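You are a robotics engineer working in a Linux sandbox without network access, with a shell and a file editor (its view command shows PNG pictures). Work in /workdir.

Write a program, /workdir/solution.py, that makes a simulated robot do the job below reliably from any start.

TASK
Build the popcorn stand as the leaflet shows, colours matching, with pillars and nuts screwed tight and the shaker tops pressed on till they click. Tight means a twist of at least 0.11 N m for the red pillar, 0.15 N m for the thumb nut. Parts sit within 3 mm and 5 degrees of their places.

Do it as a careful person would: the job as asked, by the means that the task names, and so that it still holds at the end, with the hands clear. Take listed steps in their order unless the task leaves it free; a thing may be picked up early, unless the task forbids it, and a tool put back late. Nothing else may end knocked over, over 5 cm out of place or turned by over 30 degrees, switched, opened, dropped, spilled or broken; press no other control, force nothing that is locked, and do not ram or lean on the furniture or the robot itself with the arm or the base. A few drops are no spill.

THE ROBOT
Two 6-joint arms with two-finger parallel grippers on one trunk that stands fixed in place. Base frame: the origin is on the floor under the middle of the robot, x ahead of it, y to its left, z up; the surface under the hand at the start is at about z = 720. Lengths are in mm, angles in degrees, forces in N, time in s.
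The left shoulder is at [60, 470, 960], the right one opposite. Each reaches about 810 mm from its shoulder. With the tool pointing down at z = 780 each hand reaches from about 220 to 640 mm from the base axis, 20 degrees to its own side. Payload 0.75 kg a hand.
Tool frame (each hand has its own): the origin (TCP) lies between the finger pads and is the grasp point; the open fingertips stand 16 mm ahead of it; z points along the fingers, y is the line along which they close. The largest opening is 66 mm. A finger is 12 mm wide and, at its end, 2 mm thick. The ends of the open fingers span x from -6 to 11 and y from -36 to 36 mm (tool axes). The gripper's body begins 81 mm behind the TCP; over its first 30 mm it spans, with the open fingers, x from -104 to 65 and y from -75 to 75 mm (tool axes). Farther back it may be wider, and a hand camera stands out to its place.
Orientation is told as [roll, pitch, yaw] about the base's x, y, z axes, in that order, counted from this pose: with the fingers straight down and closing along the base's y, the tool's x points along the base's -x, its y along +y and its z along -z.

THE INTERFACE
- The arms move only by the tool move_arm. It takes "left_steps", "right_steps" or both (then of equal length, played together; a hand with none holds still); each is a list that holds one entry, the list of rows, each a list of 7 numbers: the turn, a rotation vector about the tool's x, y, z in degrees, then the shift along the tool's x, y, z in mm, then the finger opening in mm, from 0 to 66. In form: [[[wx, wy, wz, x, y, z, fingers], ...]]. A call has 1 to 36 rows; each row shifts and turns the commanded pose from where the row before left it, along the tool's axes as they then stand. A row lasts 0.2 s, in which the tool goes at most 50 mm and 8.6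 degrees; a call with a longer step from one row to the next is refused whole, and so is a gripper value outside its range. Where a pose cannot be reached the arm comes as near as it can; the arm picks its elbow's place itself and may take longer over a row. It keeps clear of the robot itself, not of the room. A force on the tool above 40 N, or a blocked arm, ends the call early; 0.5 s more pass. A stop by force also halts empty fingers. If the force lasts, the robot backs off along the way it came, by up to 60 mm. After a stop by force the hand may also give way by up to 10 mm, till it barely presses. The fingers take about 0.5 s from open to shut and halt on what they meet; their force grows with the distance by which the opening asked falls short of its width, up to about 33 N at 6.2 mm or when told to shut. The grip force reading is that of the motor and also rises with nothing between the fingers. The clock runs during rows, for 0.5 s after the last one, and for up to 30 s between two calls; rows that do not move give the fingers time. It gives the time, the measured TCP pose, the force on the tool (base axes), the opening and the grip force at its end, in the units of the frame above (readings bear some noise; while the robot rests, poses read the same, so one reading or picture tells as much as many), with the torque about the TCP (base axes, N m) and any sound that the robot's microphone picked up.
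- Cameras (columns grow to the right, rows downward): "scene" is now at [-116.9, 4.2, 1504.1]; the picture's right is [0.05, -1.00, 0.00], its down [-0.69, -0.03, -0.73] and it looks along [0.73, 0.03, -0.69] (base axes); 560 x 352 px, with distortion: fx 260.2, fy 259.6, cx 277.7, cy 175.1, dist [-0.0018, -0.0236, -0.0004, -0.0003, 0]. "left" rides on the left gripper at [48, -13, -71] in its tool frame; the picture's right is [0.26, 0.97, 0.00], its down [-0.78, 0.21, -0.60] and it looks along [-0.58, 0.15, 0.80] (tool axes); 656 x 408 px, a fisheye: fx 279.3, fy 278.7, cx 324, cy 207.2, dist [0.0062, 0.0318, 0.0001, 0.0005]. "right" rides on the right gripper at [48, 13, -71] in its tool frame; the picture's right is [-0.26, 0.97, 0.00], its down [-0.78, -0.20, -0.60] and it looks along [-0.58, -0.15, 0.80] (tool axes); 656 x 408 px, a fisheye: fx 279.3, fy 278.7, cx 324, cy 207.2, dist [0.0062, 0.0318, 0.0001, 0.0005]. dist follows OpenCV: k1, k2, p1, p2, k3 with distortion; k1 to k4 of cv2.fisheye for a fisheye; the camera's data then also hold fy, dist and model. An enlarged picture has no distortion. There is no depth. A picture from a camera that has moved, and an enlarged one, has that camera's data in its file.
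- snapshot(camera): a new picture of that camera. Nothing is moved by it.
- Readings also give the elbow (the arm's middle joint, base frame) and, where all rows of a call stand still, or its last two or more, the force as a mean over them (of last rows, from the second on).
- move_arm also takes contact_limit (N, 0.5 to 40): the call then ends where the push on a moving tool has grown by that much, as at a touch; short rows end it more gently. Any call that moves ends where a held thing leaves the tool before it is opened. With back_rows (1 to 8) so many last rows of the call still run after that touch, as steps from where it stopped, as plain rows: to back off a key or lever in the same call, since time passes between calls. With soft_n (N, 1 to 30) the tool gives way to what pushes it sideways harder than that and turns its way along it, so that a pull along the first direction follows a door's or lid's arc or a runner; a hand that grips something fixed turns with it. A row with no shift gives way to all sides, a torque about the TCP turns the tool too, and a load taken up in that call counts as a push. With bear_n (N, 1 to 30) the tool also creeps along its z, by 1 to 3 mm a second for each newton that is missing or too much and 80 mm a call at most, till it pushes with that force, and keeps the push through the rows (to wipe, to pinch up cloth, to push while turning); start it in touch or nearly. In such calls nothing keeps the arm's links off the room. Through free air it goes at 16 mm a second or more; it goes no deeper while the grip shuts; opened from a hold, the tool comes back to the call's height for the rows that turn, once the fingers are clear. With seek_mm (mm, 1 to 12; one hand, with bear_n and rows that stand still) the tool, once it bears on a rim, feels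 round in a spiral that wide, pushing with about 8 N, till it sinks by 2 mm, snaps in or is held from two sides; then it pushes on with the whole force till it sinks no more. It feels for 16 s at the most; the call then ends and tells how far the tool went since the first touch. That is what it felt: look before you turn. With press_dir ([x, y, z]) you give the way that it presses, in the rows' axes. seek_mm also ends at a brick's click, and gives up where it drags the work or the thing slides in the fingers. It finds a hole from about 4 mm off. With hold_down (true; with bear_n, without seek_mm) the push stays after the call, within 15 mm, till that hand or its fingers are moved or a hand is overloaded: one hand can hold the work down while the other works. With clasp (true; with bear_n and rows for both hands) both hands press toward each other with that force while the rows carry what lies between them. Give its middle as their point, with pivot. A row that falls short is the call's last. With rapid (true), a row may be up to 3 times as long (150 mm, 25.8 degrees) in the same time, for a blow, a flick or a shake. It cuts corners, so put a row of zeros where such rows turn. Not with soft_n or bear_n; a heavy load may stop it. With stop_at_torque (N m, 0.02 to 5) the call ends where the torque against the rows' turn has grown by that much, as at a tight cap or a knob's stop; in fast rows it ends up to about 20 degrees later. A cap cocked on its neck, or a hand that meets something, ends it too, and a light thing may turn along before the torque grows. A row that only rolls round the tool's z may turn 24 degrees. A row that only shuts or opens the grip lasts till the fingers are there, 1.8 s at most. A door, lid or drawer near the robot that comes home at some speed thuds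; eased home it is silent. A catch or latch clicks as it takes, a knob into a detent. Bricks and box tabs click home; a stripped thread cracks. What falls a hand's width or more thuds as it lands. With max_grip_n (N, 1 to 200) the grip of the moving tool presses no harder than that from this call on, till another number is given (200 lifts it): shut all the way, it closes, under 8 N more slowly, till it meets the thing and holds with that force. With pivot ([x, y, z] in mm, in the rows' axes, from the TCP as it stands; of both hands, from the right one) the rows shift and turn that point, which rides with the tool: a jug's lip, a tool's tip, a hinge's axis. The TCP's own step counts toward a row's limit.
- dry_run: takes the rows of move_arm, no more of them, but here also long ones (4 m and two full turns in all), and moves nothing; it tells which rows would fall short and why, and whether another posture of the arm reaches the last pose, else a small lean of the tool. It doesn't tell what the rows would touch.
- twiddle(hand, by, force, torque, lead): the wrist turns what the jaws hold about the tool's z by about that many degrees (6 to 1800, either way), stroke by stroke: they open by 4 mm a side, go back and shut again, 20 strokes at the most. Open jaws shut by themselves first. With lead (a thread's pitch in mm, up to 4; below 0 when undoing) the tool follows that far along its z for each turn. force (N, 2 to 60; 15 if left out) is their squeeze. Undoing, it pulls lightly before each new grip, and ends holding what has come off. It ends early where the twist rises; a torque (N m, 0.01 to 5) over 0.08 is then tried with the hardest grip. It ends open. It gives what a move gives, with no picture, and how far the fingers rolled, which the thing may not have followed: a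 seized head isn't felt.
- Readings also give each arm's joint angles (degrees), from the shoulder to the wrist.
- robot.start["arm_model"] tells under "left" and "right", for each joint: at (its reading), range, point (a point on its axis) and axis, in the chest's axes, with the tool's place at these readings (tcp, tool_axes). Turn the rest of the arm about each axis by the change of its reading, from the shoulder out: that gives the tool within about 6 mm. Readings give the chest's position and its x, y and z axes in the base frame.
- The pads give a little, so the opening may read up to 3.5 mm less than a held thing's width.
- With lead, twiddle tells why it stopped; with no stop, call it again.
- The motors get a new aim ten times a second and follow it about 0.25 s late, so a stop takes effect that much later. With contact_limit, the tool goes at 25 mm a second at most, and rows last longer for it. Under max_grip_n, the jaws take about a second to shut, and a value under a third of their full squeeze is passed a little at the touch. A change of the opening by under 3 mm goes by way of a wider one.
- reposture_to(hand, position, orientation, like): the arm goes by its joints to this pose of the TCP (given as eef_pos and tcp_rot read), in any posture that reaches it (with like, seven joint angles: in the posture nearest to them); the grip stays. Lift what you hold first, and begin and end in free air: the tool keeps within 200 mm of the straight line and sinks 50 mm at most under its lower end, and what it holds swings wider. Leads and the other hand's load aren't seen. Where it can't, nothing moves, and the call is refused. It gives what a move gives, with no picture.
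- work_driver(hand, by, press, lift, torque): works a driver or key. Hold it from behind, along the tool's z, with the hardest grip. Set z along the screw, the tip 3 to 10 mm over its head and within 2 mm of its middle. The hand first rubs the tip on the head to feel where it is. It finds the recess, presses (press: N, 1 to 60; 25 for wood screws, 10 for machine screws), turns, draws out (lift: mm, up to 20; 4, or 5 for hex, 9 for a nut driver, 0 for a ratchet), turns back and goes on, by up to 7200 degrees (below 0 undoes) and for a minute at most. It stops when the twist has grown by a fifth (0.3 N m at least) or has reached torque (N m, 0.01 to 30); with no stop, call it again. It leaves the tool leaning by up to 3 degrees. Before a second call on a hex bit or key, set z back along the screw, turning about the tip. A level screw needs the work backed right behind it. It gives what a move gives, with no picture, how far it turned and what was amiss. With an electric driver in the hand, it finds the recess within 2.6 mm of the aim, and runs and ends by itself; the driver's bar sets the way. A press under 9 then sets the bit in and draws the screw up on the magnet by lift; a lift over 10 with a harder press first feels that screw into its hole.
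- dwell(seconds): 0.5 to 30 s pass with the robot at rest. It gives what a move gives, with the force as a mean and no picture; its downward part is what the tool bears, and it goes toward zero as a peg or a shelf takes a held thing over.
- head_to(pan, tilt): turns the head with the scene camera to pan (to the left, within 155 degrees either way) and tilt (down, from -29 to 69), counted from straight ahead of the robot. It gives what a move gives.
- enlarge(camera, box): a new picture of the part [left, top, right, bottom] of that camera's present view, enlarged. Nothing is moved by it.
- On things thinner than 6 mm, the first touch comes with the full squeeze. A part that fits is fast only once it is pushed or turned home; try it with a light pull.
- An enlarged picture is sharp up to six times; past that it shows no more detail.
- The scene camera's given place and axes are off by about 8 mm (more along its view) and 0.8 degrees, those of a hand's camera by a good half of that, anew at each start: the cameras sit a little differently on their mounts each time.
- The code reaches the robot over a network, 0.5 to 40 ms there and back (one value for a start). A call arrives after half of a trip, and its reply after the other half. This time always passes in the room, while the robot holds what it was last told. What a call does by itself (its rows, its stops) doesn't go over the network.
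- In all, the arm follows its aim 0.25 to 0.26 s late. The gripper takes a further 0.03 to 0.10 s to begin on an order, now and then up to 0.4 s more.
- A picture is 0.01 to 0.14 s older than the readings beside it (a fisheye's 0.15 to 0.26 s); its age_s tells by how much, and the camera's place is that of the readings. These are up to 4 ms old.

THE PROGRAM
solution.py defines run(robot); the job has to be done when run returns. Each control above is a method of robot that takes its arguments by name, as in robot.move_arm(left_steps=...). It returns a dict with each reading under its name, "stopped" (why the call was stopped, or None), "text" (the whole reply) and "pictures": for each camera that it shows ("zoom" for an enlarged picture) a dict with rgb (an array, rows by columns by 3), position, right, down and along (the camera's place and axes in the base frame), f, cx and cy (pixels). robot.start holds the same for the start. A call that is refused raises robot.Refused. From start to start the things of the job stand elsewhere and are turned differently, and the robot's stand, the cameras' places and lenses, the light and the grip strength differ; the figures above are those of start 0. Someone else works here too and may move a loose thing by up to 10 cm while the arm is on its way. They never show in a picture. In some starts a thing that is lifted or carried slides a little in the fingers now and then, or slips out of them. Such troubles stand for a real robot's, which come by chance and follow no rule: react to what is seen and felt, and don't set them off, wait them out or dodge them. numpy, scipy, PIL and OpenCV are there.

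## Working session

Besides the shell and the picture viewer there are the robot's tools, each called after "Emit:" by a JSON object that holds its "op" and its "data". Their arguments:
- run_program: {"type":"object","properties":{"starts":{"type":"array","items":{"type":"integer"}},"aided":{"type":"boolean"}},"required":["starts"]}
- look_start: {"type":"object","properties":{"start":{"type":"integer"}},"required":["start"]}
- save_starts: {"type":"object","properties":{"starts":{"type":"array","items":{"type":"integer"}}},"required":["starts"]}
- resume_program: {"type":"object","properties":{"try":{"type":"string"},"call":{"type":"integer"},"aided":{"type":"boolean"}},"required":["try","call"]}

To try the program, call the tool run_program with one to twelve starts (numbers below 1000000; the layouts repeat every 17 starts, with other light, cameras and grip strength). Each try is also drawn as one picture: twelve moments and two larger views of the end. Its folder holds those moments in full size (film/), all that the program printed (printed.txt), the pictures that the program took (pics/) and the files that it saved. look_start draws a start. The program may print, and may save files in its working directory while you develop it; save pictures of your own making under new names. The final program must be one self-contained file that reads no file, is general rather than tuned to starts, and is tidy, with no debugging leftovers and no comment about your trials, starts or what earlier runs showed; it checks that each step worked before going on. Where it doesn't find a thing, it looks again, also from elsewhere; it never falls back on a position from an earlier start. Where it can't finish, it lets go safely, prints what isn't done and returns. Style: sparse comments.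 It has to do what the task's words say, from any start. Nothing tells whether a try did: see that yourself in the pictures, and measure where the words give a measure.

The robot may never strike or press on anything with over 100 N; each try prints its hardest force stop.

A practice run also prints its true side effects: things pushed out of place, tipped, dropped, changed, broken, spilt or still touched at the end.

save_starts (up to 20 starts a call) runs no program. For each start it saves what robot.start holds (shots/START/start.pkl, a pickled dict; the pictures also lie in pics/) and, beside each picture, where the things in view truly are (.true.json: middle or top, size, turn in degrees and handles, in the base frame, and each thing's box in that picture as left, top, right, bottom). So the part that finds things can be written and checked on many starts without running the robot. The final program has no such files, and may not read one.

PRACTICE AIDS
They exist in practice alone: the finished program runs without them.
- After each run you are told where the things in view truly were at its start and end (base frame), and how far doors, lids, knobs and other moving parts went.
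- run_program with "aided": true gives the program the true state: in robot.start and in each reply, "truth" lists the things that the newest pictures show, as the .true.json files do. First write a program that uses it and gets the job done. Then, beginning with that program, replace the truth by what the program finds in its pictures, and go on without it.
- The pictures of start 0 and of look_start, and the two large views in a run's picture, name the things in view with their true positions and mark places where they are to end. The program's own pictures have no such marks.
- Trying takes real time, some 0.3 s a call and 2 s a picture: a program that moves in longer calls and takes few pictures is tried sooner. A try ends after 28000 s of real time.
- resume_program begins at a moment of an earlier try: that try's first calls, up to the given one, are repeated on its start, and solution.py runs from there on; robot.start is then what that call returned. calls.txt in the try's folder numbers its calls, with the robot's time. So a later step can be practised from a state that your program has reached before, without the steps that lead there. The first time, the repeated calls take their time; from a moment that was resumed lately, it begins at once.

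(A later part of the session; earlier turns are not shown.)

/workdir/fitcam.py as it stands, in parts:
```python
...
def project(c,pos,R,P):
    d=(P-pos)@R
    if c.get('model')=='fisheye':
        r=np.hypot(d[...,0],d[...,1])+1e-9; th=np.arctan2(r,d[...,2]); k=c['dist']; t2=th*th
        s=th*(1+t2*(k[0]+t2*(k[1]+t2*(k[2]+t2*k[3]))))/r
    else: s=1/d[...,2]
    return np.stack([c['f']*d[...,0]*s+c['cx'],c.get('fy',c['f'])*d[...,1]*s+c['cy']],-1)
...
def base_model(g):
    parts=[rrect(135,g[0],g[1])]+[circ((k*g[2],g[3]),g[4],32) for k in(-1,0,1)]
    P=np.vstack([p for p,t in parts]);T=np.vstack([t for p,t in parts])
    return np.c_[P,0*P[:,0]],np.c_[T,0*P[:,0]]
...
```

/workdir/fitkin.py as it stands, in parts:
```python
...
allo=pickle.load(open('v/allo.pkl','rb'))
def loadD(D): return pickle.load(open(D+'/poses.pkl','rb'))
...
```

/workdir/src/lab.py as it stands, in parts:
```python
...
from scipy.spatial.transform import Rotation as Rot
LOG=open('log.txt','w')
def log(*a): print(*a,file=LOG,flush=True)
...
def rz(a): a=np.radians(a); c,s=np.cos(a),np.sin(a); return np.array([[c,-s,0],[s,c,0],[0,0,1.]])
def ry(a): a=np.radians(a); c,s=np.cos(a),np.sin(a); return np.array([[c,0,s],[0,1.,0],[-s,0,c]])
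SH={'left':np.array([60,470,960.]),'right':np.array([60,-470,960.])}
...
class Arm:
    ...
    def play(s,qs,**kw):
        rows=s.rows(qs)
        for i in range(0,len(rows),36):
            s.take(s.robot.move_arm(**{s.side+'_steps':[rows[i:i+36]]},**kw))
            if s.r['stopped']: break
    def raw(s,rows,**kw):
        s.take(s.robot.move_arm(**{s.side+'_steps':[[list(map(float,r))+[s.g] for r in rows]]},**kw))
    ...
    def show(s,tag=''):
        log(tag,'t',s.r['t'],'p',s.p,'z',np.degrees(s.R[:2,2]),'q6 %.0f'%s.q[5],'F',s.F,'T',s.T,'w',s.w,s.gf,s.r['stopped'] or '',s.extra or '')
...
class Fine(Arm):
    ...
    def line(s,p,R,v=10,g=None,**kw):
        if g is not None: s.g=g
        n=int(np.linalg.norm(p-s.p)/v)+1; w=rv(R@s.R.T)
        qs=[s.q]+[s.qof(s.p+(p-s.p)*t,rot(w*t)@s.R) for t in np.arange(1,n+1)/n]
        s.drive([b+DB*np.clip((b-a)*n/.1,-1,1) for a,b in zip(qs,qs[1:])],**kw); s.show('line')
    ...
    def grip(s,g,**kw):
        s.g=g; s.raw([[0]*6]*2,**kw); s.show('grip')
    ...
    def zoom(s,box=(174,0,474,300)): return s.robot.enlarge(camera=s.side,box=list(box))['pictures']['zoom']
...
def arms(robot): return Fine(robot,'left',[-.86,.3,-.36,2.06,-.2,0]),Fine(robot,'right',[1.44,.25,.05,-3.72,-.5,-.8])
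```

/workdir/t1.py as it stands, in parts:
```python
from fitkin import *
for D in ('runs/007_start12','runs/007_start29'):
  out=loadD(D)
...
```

View /workdir/v/a.png

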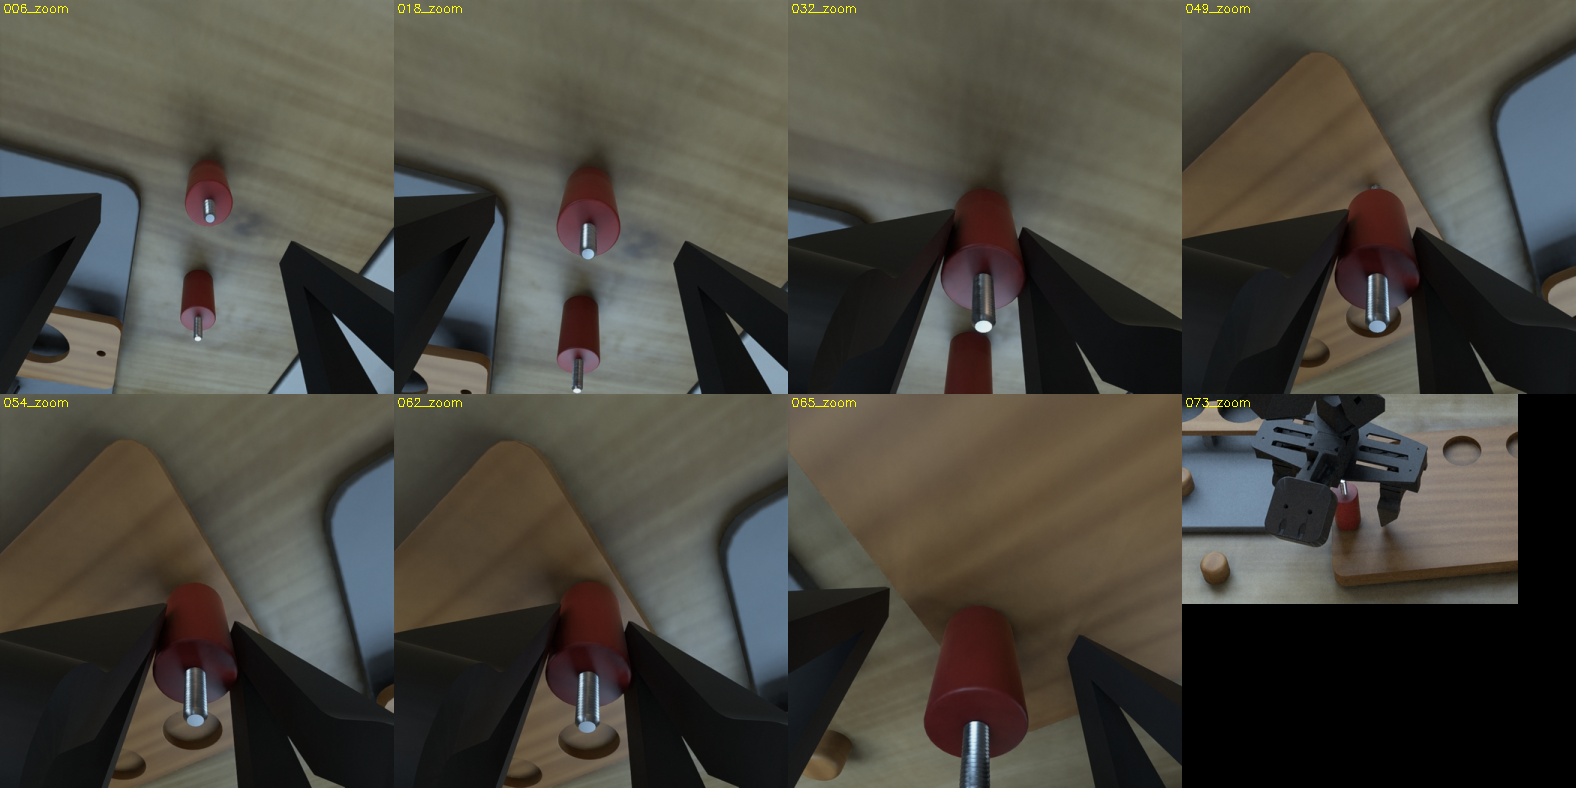

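```bash
cd /workdir
cat runs/011_start12/calls.txt | tail -22 | tr '\n' ';'; python3 - <<'E'
import pickle,numpy as np
d=pickle.load(open('runs/008_start12/fr.pkl','rb'));qa=np.array([x[4] for x in d]);ca=np.array([x[3] for x in d])
d=pickle.load(open('runs/010_start12/fr.pkl','rb'))
for name,q in (('008',qa),('L',np.array([x[5] for x in d if x[1]=='left' and x[0]!='hold'])),('R',np.array([x[5] for x in d if x[1]=='right' and x[0]!='hold']))):
    f=np.arange(.7,9,.0005)
    print(name,[(round(1/f[np.argmax(a)],4).item(),a.max().round(2).item()) for j in range(6) for a in [abs(np.exp(2j*np.pi*f[:,None]*q[:,j]).mean(1))]])
np.set_printoptions(precision=2,suppress=True,linewidth=220,sign=' ',floatmode='fixed')
for j in(0,3,4,5):
    print(ca[:22,j]-ca[0,j]);print(qa[:22,j]-ca[0,j]);print()
E
```

```text
41 34.1 s move_arm;42 34.2 s snapshot;43 34.2 s enlarge;44 35.8 s move_arm;45 36.5 s move_arm;46 37.3 s move_arm;47 37.3 s snapshot;48 37.4 s enlarge;49 38.4 s move_arm;50 39.5 s move_arm;51 40.5 s move_arm;52 41.4 s move_arm;53 57.4 s move_arm;54 57.4 s enlarge;55 127.5 s twiddle;56 127.5 s enlarge;57 180.0 s twiddle;58 180.0 s enlarge;59 252.4 s twiddle;60 252.5 s enlarge;61 252.5 s snapshot;62 252.6 s enlarge;008 [(1.4114, 0.47), (0.7496, 0.53), (0.1329, 0.37), (0.1473, 0.33), (1.4286, 0.29), (0.1873, 0.3)]
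L [(0.2407, 0.31), (0.2523, 0.35), (0.2589, 0.36), (0.2103, 0.25), (0.5083, 0.3), (0.2418, 0.31)]
R [(0.2865, 0.31), (0.2425, 0.37), (0.1217, 0.35), (0.5384, 0.28), (0.6536, 0.33), (0.2169, 0.31)]
[ 0.00  0.12  0.39  0.14  0.27  0.34 -0.17 -0.31 -0.11 -0.50 -0.18 -0.87 -0.88 -0.56 -0.49 -0.90 -0.41 -0.18 -0.35 -0.36 -0.32 -0.14]
[-0.03 -0.04  0.16  0.20  0.22  0.22  0.06 -0.06 -0.06 -0.44 -0.44 -0.66 -0.64 -0.58 -0.57 -0.57 -0.55 -0.37 -0.34 -0.37 -0.33 -0.26]

[ 0.00  0.48  0.10  0.08 -1.01 -1.83 -1.74 -1.57 -0.64 -0.96 -0.60 -1.86 -2.77 -1.56 -1.42 -2.88 -2.43 -3.17 -3.94 -4.79 -3.91 -4.86]
[-0.12  0.46  0.16  0.03 -0.88 -1.77 -1.79 -1.59 -1.06 -1.08 -0.86 -1.76 -2.67 -1.90 -1.68 -3.02 -2.79 -3.19 -4.08 -4.70 -4.35 -4.87]

[ 0.00  0.30  0.38 -0.16 -0.21  0.79  0.24  0.75  0.14  0.34  0.23  0.88  2.00  2.41  1.86  2.27  1.98  1.65  2.29  1.88  2.00  2.07]
[ 0.43  0.54  0.48 -0.02 -0.03  0.91  0.38  0.79  0.59  0.68  0.29  1.48  2.80  2.49  2.28  2.34  2.43  2.13  2.33  2.25  2.09  2.36]

[ 0.00 -0.79 -2.24 -2.88 -1.46 -1.39 -0.21  0.07  0.68 -0.14 -0.50  0.87  0.45 -0.70  0.16 -0.42 -0.75 -0.77  0.42  1.72  1.97  2.20]
[-0.26 -0.96 -1.76 -2.52 -1.77 -1.42 -0.35  0.11  0.87 -0.01 -0.34  0.65  0.59 -0.34 -0.01 -0.12 -0.44 -0.83  0.46  1.62  2.09  2.15]
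```

```bash
cd /workdir; cat src/lab.py - > solution.py <<'E'
def run(robot):
    L,R=arms(robot);L.g=0;t0=time.time()
    def tr():
        b=[t for t in L.r['truth'] if 'base' in t['name'] or ('pillar' in t['name'] and t['centre'][1]<300)]
        log('   ',[(t['centre'],t['yaw'],t['tilt']) for t in b],round(time.time()-t0));return b[0]['yaw']
    L.raw([[0]*6]);L.show();y0=tr();done=False
    for k in range(7):
        while L.q[5]<120:
            L.raw([[0,0,20,0,0,20/360]]*(2 if k>1 else min(8,int((168-L.q[5])/20))));L.show('turn')
            if abs(tr()-y0)>6: done=True;break
        if done: break
        L.grip(36);L.raw([[0,0,-(L.q[5]+160)/14,0,0,0]]*14);L.grip(0);tr()
    L.grip(50);tr();L.zoom()
    L.line(L.p+50*Z,L.R)
    for j,st in((3,.06),(4,.06),(0,.04)):
        L.c=L.q.copy();q0=L.q.copy();o=[]
        for i in range(30):
            L.play([L.c+np.eye(6)[j]*st*(1 if i<14 else -1)]);o.append(L.q-q0)
        log(j,np.array(o)[:,j],np.ptp(o,axis=0))
E
```

```text
(no output)
```

Emit:
{"op": "resume_program", "data": {"try": "011_start12", "call": 52, "aided": true}}

```text
start 12: the program ran to its end; ended at 192 s after 152 calls; force stops 0; side effects: none; picture: runs/012_start12/film.png
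truly, at the start (base frame, mm): popcorn stand base middle [445.0, -16.0, 736.0], turned 94.0 degrees; tub rack middle [558.0, 295.0, 749.0], turned -90.0 degrees; popcorn sign middle [658.0, 295.0, 775.0], turned -90.0 degrees; blue striped popcorn tub middle [777.0, -424.0, 763.0], turned -16.0 degrees; salt shaker middle [310.0, -255.0, 753.0], turned -116.0 degrees; yellow striped popcorn tub middle [582.0, -223.0, 772.0], turned -117.0 degrees; cheese shaker middle [605.0, -351.0, 762.0], turned 120.0 degrees; red striped popcorn tub middle [741.0, -245.0, 745.0], turned -73.0 degrees; chilli shaker middle [480.0, -235.0, 762.0], turned 17.0 degrees; red pillar middle [479.0, 480.0, 751.0], turned -58.0 degrees; thumb nut middle [364.0, 230.0, 730.0], turned 168.0 degrees; red pillar middle [398.0, 464.0, 751.0], turned -27.0 degrees; thumb nut middle [457.0, 280.0, 739.0], turned 32.0 degrees; blue shaker top middle [396.0, -195.0, 733.0], turned 75.0 degrees; yellow shaker top middle [626.0, -110.0, 728.0], turned -12.0 degrees; red shaker top middle [297.0, -353.0, 728.0], turned -35.0 degrees
truly, at the end (base frame, mm): popcorn stand base middle [467.0, -22.0, 736.0], turned 85.0 degrees; tub rack middle [558.0, 295.0, 749.0], turned -90.0 degrees; popcorn sign middle [658.0, 295.0, 775.0], turned -90.0 degrees; blue striped popcorn tub middle [777.0, -424.0, 763.0], turned -16.0 degrees; salt shaker middle [310.0, -255.0, 753.0], turned -116.0 degrees; yellow striped popcorn tub middle [582.0, -223.0, 772.0], turned -117.0 degrees; cheese shaker middle [605.0, -351.0, 762.0], turned 120.0 degrees; red striped popcorn tub middle [741.0, -245.0, 745.0], turned -73.0 degrees; chilli shaker middle [480.0, -235.0, 762.0], turned 17.0 degrees; red pillar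 middle [479.0, 480.0, 751.0], turned -58.0 degrees; thumb nut middle [364.0, 230.0, 730.0], turned 168.0 degrees; red pillar middle [456.0, 98.0, 771.0], turned -82.0 degrees; thumb nut middle [457.0, 280.0, 739.0], turned 32.0 degrees; blue shaker top middle [396.0, -195.0, 733.0], turned 75.0 degrees; yellow shaker top middle [626.0, -110.0, 728.0], turned -12.0 degrees; red shaker top middle [297.0, -353.0, 728.0], turned -35.0 degrees
```

```bash
cd /workdir; D=$(ls -d runs/* | tail -1); echo $D; paste -s -d' \n' <(grep -v '^grip' $D/log.txt) | sed 's/  */ /g; s/\.0\b//g' | cut -c1-400 | head -70
```

```text
runs/012_start12
 t 42.2 p [416.06 101.78 781.73] z [-0.09 0.04] q6 -1 F [-0.1 0.7 12.5] T [ 0.18 0.21 -0.06] w 23.6 32 [([446, -16, 736], 94, 0), ([416, 101, 775], -72, 0)] 1
turn t 44.3 p [417.42 100.61 781.18] z [ 0.29 -0.32] q6 158 F [-0.8 1.8 7.4] T [ 0.17 0.18 -0.01] w 23.6 31.9 [([446, -16, 736], 94, 0), ([416, 101, 775], 129, 0)] 4
 [([446, -16, 736], 94, 0), ([416, 101, 775], 128, 0)] 10 turn t 53.1 p [416.49 101.37 774.98] z [ 0.08 -0.01] q6 -0 F [ 0.7 -0.2 0.7] T [ 0.09 -0.03 0. ] w 23.6 31.9 
 [([446, -16, 736], 94, 0), ([416, 101, 774], -31, 0)] 14 turn t 55.3 p [416.47 101.11 774.57] z [ 0.2 -0.02] q6 160 F [0.2 0.7 0.1] T [-0.03 0.11 0. ] w 23.6 31.9 
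 [([446, -16, 736], 94, 0), ([416, 101, 774], 168, 0)] 18 [([446, -16, 736], 94, 0), ([416, 101, 774], 168, 0)] 23
turn t 62 p [415.7 101.31 772.65] z [ 0.07 -0.09] q6 -120 F [-2.6 3.6 -0.1] T [-0.11 -0.08 0.02] w 23.6 31.9 [([445, -16, 736], 94, 0), ([415, 101, 774], 129, 0)] 25
turn t 62.9 p [415.38 101.31 772.58] z [-0.03 -0.09] q6 -80 F [-4.2 3.4 0. ] T [-0.21 -0.24 -0.01] w 23.6 31.5 [([445, -16, 736], 94, 0), ([415, 101, 774], 89, 0)] 26
turn t 63.9 p [415.22 101.25 772.48] z [-0.01 -0.05] q6 -40 F [-0.1 -0.1 -0.2] T [-0.01 0.03 0.04] w 23.6 32 [([445, -16, 736], 94, 0), ([415, 101, 774], 49, 0)] 28
turn t 64.8 p [415.09 101.15 772.32] z [-0.03 -0.03] q6 -0 F [-5. 4.8 0.1] T [-0.09 -0.06 -0.03] w 23.6 32.5 [([445, -16, 736], 94, 0), ([415, 101, 773], 9, 0)] 29
turn t 65.8 p [414.91 101.1 772.17] z [-0.01 0.1 ] q6 40 F [-0.9 1.2 -0.9] T [-0.01 0.1 -0.02] w 23.6 32.1 [([445, -16, 736], 94, 0), ([415, 101, 773], -31, 0)] 30
turn t 66.7 p [414.87 101.13 772.07] z [-0.03 0.11] q6 80 F [-3.7 3.1 0.3] T [-0.12 -0.16 0.02] w 23.6 32.1 [([445, -16, 736], 94, 0), ([415, 101, 773], -71, 0)] 31
turn t 67.7 p [414.99 101.25 771.96] z [-0.01 0.04] q6 120 F [-3.1 3.6 2.9] T [-0.06 -0.09 0.02] w 23.6 31.8 [([445, -16, 736], 94, 0), ([415, 101, 773], -111, 0)] 32
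turn t 68.6 p [414.93 101.23 771.76] z [-0.03 0.06] q6 160 F [-5.2 5.2 1.1] T [-0.23 -0.19 0.03] w 23.6 32.2 [([445, -16, 736], 94, 0), ([415, 101, 773], -151, 0)] 34
 [([445, -16, 736], 94, 0), ([415, 101, 773], -151, 0)] 39 turn t 75.4 p [415.29 100.85 771.57] z [-0.02 -0.03] q6 -120 F [-1. 1.3 3.6] T [-0.01 -0.02 -0.03] w 23.6 32 
 [([445, -16, 736], 94, 0), ([415, 101, 773], 170, 0)] 40 turn t 76.4 p [415.12 101.04 771.48] z [-0.08 0.04] q6 -80 F [-6.1 5.9 1.3] T [-0.13 -0.2 0.02] w 23.6 31.6 
 [([445, -16, 736], 94, 0), ([415, 101, 773], 129, 0)] 41 turn t 77.3 p [415.33 101.15 771.4 ] z [-0.08 0.03] q6 -40 F [-2.7 2.7 2.9] T [-0.15 -0.19 0.04] w 23.6 32.3 
 [([445, -16, 736], 94, 0), ([415, 101, 773], 90, 0)] 43 turn t 78.2 p [415.4 101.33 771.3 ] z [-0.1 0.03] q6 -0 F [-5.8 4.7 2.4] T [-0.09 -0.05 0.02] w 23.6 31.7 
 [([445, -16, 736], 94, 0), ([415, 101, 772], 50, 0)] 44 turn t 79.2 p [415.47 101.38 771.5 ] z [-0.08 0.07] q6 40 F [-4.7 5.8 0.9] T [-0.1 -0.01 0.04] w 23.6 32 
 [([445, -16, 736], 94, 0), ([415, 101, 772], 10, 0)] 45 turn t 80.2 p [415.53 101.38 771.37] z [-0.05 0.07] q6 80 F [-3.7 4.7 0.6] T [-0.11 -0.09 0.09] w 23.6 31.4 
 [([445, -16, 736], 94, 0), ([415, 101, 772], -30, 0)] 46 turn t 81.1 p [415.7 101.27 771.31] z [-0.01 0.06] q6 120 F [-5.1 5.3 2. ] T [ 0. -0.02 0.01] w 23.6 32.1 
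 [([445, -16, 736], 94, 0), ([415, 101, 772], -70, 0)] 47 turn t 82 p [415.72 101.2 771.1 ] z [0.02 0.04] q6 160 F [-2.2 2.9 1.7] T [ 0.05 -0.07 -0.01] w 23.6 32.4 
 [([445, -16, 736], 94, 0), ([415, 101, 772], -110, 0)] 48 [([445, -16, 736], 94, 0), ([415, 101, 772], -110, 0)] 53
turn t 88.7 p [415.41 100.8 770.57] z [ 0.01 -0.05] q6 -121 F [0.7 0.3 3.4] T [-0.16 -0.11 -0.03] w 23.6 31.6 [([445, -16, 736], 94, 0), ([415, 101, 772], -150, 0)] 54
turn t 89.7 p [415.23 100.93 770.5 ] z [-0.02 0.02] q6 -81 F [-3.3 3.5 1.1] T [-0.11 -0.14 0. ] w 23.6 32.3 [([445, -16, 736], 94, 0), ([415, 101, 772], 170, 0)] 55
turn t 90.6 p [415.39 101.31 770.39] z [-0.06 0.04] q6 -41 F [-4.3 5. 0.8] T [-0.11 -0.06 0.04] w 23.6 32 [([446, -16, 736], 94, 0), ([416, 101, 772], 130, 0)] 56
turn t 91.6 p [415.97 101.64 770.06] z [-0.06 -0. ] q6 -1 F [-2.2 4.3 1.3] T [ 0. -0.01 0.04] w 23.6 32.5 [([446, -16, 736], 94, 0), ([416, 101, 772], 90, 0)] 57
turn t 92.5 p [416.29 101.75 769.97] z [0. 0.07] q6 39 F [-3.8 3.3 1.3] T [-0.09 -0.05 0.03] w 23.6 31.6 [([446, -16, 736], 94, 0), ([416, 101, 771], 51, 0)] 58
turn t 93.5 p [416.4 101.77 769.78] z [0.06 0.04] q6 79 F [1. 0.7 1. ] T [0.1 0.05 0. ] w 23.6 31.6 [([446, -16, 736], 94, 0), ([416, 101, 771], 10, 0)] 59
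turn t 94.4 p [416.38 101.42 769.75] z [ 0.08 -0. ] q6 119 F [-4.1 4. 1.2] T [-0.11 -0.11 0. ] w 23.6 32 [([446, -16, 736], 94, 0), ([416, 101, 771], -30, 0)] 60
turn t 95.4 p [416.21 101.11 769.59] z [ 0.04 -0.04] q6 158 F [-3.6 3.6 0.3] T [ 0.03 -0.01 0.16] w 23.6 31.9 [([445, -16, 736], 94, 0), ([415, 101, 771], -68, 0)] 61
 [([445, -16, 736], 94, 0), ([415, 101, 771], -68, 0)] 65 turn t 102.8 p [415.67 101.1 769.03] z [-0.05 -0.02] q6 -121 F [ 0.1 -0.8 2.4] T [0.12 0.02 0.28] w 23.6 32.5 
 [([445, -16, 736], 94, 0), ([415, 101, 771], -73, 0)] 66 turn t 103.8 p [414.8 100.16 769.28] z [-0.14 -0.13] q6 -80 F [ 0.3 -0.8 2.6] T [ 0.04 -0.03 0.23] w 23.6 32.1 
 [([446, -16, 736], 94, 0), ([416, 101, 771], -73, 0)] 67 turn t 104.7 p [415.55 101.29 769.22] z [-0.13 -0.02] q6 -40 F [-4.2 4.1 1.6] T [-0.13 -0.1 0.16] w 23.6 31.8 
 [([446, -16, 736], 94, 0), ([416, 101, 771], -73, 0)] 68 turn t 105.7 p [415.9 101.4 769.23] z [-0.13 -0.06] q6 -0 F [-3.4 3.7 2. ] T [ 0.04 -0.02 0.21] w 23.6 32.1 
 [([446, -16, 736], 94, 0), ([416, 101, 771], -73, 0)] 69 turn t 106.6 p [416.04 102.07 769.09] z [-0.17 0.1 ] q6 39 F [-5.2 6.2 0.7] T [-0.08 -0.12 0.3 ] w 23.6 31.7 
 [([446, -16, 736], 94, 0), ([416, 101, 771], -73, 0)] 71 turn t 107.5 p [415.72 100.72 769.15] z [-0.01 -0.08] q6 79 F [ 2.2 -3.1 4.1] T [0.12 0.19 0.25] w 23.6 31.7 
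 [([446, -16, 736], 94, 0), ([416, 101, 771], -73, 0)] 72 turn t 108.5 p [416.05 101.22 769.19] z [0.03 0.04] q6 119 F [0.5 0.2 5.4] T [0.05 0.04 0.18] w 23.6 32.4 
 [([446, -16, 736], 94, 0), ([417, 102, 771], -73, 0)] 73 turn t 109.5 p [417.31 101.29 769.12] z [ 0.22 -0.17] q6 160 F [-2.7 2.9 3.5] T [-0.11 -0.16 0.09] w 23.6 31.7 
 [([446, -16, 736], 94, 0), ([417, 102, 771], -73, 0)] 75 [([446, -16, 736], 94, 0), ([416, 101, 771], -73, 0)] 80
turn t 117.1 p [416.03 99.86 768.97] z [-0.04 -0.35] q6 -121 F [-0.4 0.1 5. ] T [0.06 0.15 0.27] w 23.6 32.5 [([446, -16, 736], 94, 0), ([416, 101, 771], -73, 0)] 81
turn t 118 p [410.66 96.79 769.2 ] z [-0.38 -0.15] q6 -80 F [-7.6 3.6 3.3] T [-0.15 -0.09 0.11] w 21.4 32.1 [([446, -16, 736], 93, 0), ([417, 101, 771], -73, 0)] 82
turn t 119.3 p [411.4 97.55 768.69] z [-0.14 -0. ] q6 -43 F [ 1.5 -2.6 0.3] T [ 0.08 0.12 -0.02] w 0 24.8 stopped in row 2 (left hand): the held thing left the tool; the commanded pose is now the measured one {'stopped in row 2 (left hand)': 'the held thing left the tool; the commanded pose is now the measured one'} [([457, -16, 736], 89, 0), ([437, 103, 771], -78, 0)] 83
turn t 120.2 p [410.91 99.35 768.74] z [-0.46 0.3 ] q6 -4 F [-1.5 2.8 1. ] T [-0.01 0.05 0.09] w 0 24.7 [([459, -19, 736], 88, 0), ([442, 100, 771], -79, 0)] 84
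turn t 121.2 p [411.99 98.78 768.54] z [-0.22 0.05] q6 37 F [ 0.9 0.3 -0.5] T [0.11 0.17 0.03] w 0 25 [([461, -22, 736], 87, 0), ([446, 98, 771], -80, 0)] 85
 [([467, -22, 736], 85, 0), ([456, 98, 771], -82, 0)] 87 line t 124.4 p [410.22 98.52 814.48] z [-0.63 0.51] q6 37 F [ 0.7 0.2 -4.6] T [-0.13 -0.11 0.01] w 49.6 0.1 
3 [-0.02 -0.03 -0.03 0. 0.33 0.36 0.34 0.33 0.33 0.66 0.66 0.66 0.67 0.63 0.63 0.63 0.63 0.63 0.67 0.67 0.67 0.67 0.67 0.36 0.36 0.36 0.39 0.4 0.39 0.14] [0.05 0.65 0.22 0.7 0.4 0.21] 4 [-0.02 -0.01 -0.01 0. 0. -0.02 -0.02 -0.1 -0.21 0.14 0.14 0.15 0.15 0.16 0.07 0.09 0.07 0.07 0.08 0.17 0.31 0.51 0.52 -0.1 -0.1 -0.14 -0.14 -0.4 -0.39 -0.39] [0.03 0.33 0.41 0.22 0.92 0.14]
0 [0.01 0.01 0.02 0.01 0.02 0.03 0.07 0.09 0.14 0.15 0.16 0.21 0.28 0.33 0.34 0.34 0.35 0.32 0.33 0.33 0.33 0.34 0.34 0.33 0.33 0.32 0.31 0.21 0.21 0.08] [0.34 0.08 0.46 0.04 0.41 0.5 ]
```

```bash
cd /workdir
cat > t3.py <<'E'
from fitkin import *
import types
ns={};exec(open('src/lab.py').read().replace("LOG=open('log.txt','w')","LOG=None"),ns)
np.set_printoptions(precision=2,suppress=True,linewidth=250)
CR={'left':Rot.from_rotvec([-31.17,-24.02,72.42],degrees=True).as_matrix(),'right':Rot.from_rotvec([-25.65,-33.37,100.78],degrees=True).as_matrix()}
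def fk2(side,q,l):
    R=rz(q[0])@ry(q[1]); p=SH[side]+l[:3]+R@[59.55,0,300+l[3]]; R=R@ry(q[2]); p=p+R@[0,0,300.+l[4]]
    R=R@rz(q[3])@ry(q[4])@rz(q[5]); return p+R@[0,0,199.7],R
out=loadD('runs/007_start12');obs=[]
for k,side in enumerate(('left','right')):
    for i in [i for i,o in enumerate(out) if o[0]==side][:26]:
        if out[i][7]>130:
            A=ns['Arm'](types.SimpleNamespace(start=out[i][1]),side);obs.append((k,side,A.q,allo[i]))
def res(x):
    g=x[-9:];P0=base_model(np.array([82.5,12,66,-52.5,20]))[0];n0=len(P0)-96
    P0[:n0,1]*=1+g[4]/82.5;P0[:n0,0]*=1+g[5]/135;P0[n0:]=base_model(np.array([82.5,12,66+g[6],-52.5+g[7],20+g[8]]))[0][n0:]
    P=P0@rz(94+g[3]).T+[445,-16,740]+g[:3];o=[]
    for k,side,q,(c,_,_,(e,n,w),B,yaw) in obs:
        a=x[k*23:k*23+23];p,R=fk2(side,q+a[:6]+a[17:23]*(q-[(2*k-1)*45,30,80,0,50,0])/100,a[12:17])
        o.append(((project(c,p+R@([48.05,(2*k-1)*12.73,-70.95]+a[6:9]),R@Rot.from_rotvec(a[9:12],degrees=True).as_matrix()@CR[side],P)-e)*n).sum(1)[w>.4])
    return np.r_[np.concatenate(o),x*.1,x[[11,34]]*5]
for name,fa in(('basic',list(range(12))),('links',list(range(12))+[15,16]),('shoulder',list(range(15))),('scale',list(range(12))+list(range(17,23)))):
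    free=fa+[23+i for i in fa]+list(range(46,55))
    def f(y):
        x=np.zeros(55);x[free]=y;return res(x)
    r=least_squares(f,np.zeros(len(free)),loss='soft_l1',f_scale=.3,max_nfev=25);n=len(fa)
    print(name,np.median(abs(r.fun)).round(3),round(r.cost,1));print(r.x[:n]);print(r.x[n:2*n]);print(r.x[2*n:])
E
time python3 t3.py
```

```text
basic 0.238 543.0
[-0.85  0.14 -0.25  2.03 -0.19 -0.11 -3.95  1.44  1.36 -0.28 -0.07 -0.  ]
[ 1.27  0.18  0.01 -3.7  -0.5  -0.68 -1.09 -1.01 -0.    0.22  0.05 -0.  ]
[ 0.11 -0.08  0.33 -0.33  0.18  0.64  0.14 -0.55 -0.54]
links 0.225 504.9
[-0.82  0.39 -0.39  2.04 -0.16 -0.08 -3.8   1.41  1.79 -0.28 -0.07 -0.    1.38  1.57]
[ 1.07  0.43 -0.01 -3.72 -0.54 -0.71 -0.75 -1.06  0.39  0.21  0.   -0.    1.36 -0.24]
[ 1.83 -1.55 -1.57 -0.4   0.33  0.79  0.2  -0.67 -0.52]
shoulder 0.23 516.9
[-0.76  0.22 -0.3   2.04 -0.16 -0.07 -4.    1.47  1.11 -0.28 -0.06 -0.   -0.3  -1.15 -0.98]
[ 1.14  0.47 -0.01 -3.69 -0.51 -0.73 -0.95 -1.05  0.11  0.22  0.01 -0.   -0.07  1.55  1.72]
[ 0.38 -0.3  -0.57 -0.33  0.08  0.41  0.01 -0.51 -0.58]
scale 0.234 515.6
[-0.86  0.55 -0.52  2.04 -0.29 -0.1  -4.13  1.41  2.27 -0.29 -0.06 -0.   -0.33 -0.54 -0.27 -0.04 -0.31  0.  ]
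[ 1.17  0.5  -0.06 -3.68 -0.61 -0.72 -1.25 -1.16  0.4   0.21  0.05 -0.   -0.5  -0.41 -0.32 -0.01 -0.23 -0.07]
[ 0.94 -0.89 -1.73 -0.39 -0.14  0.09 -0.13 -0.36 -0.63]
real	0m34.007s
user	0m41.554s
sys	0m0.628s
```

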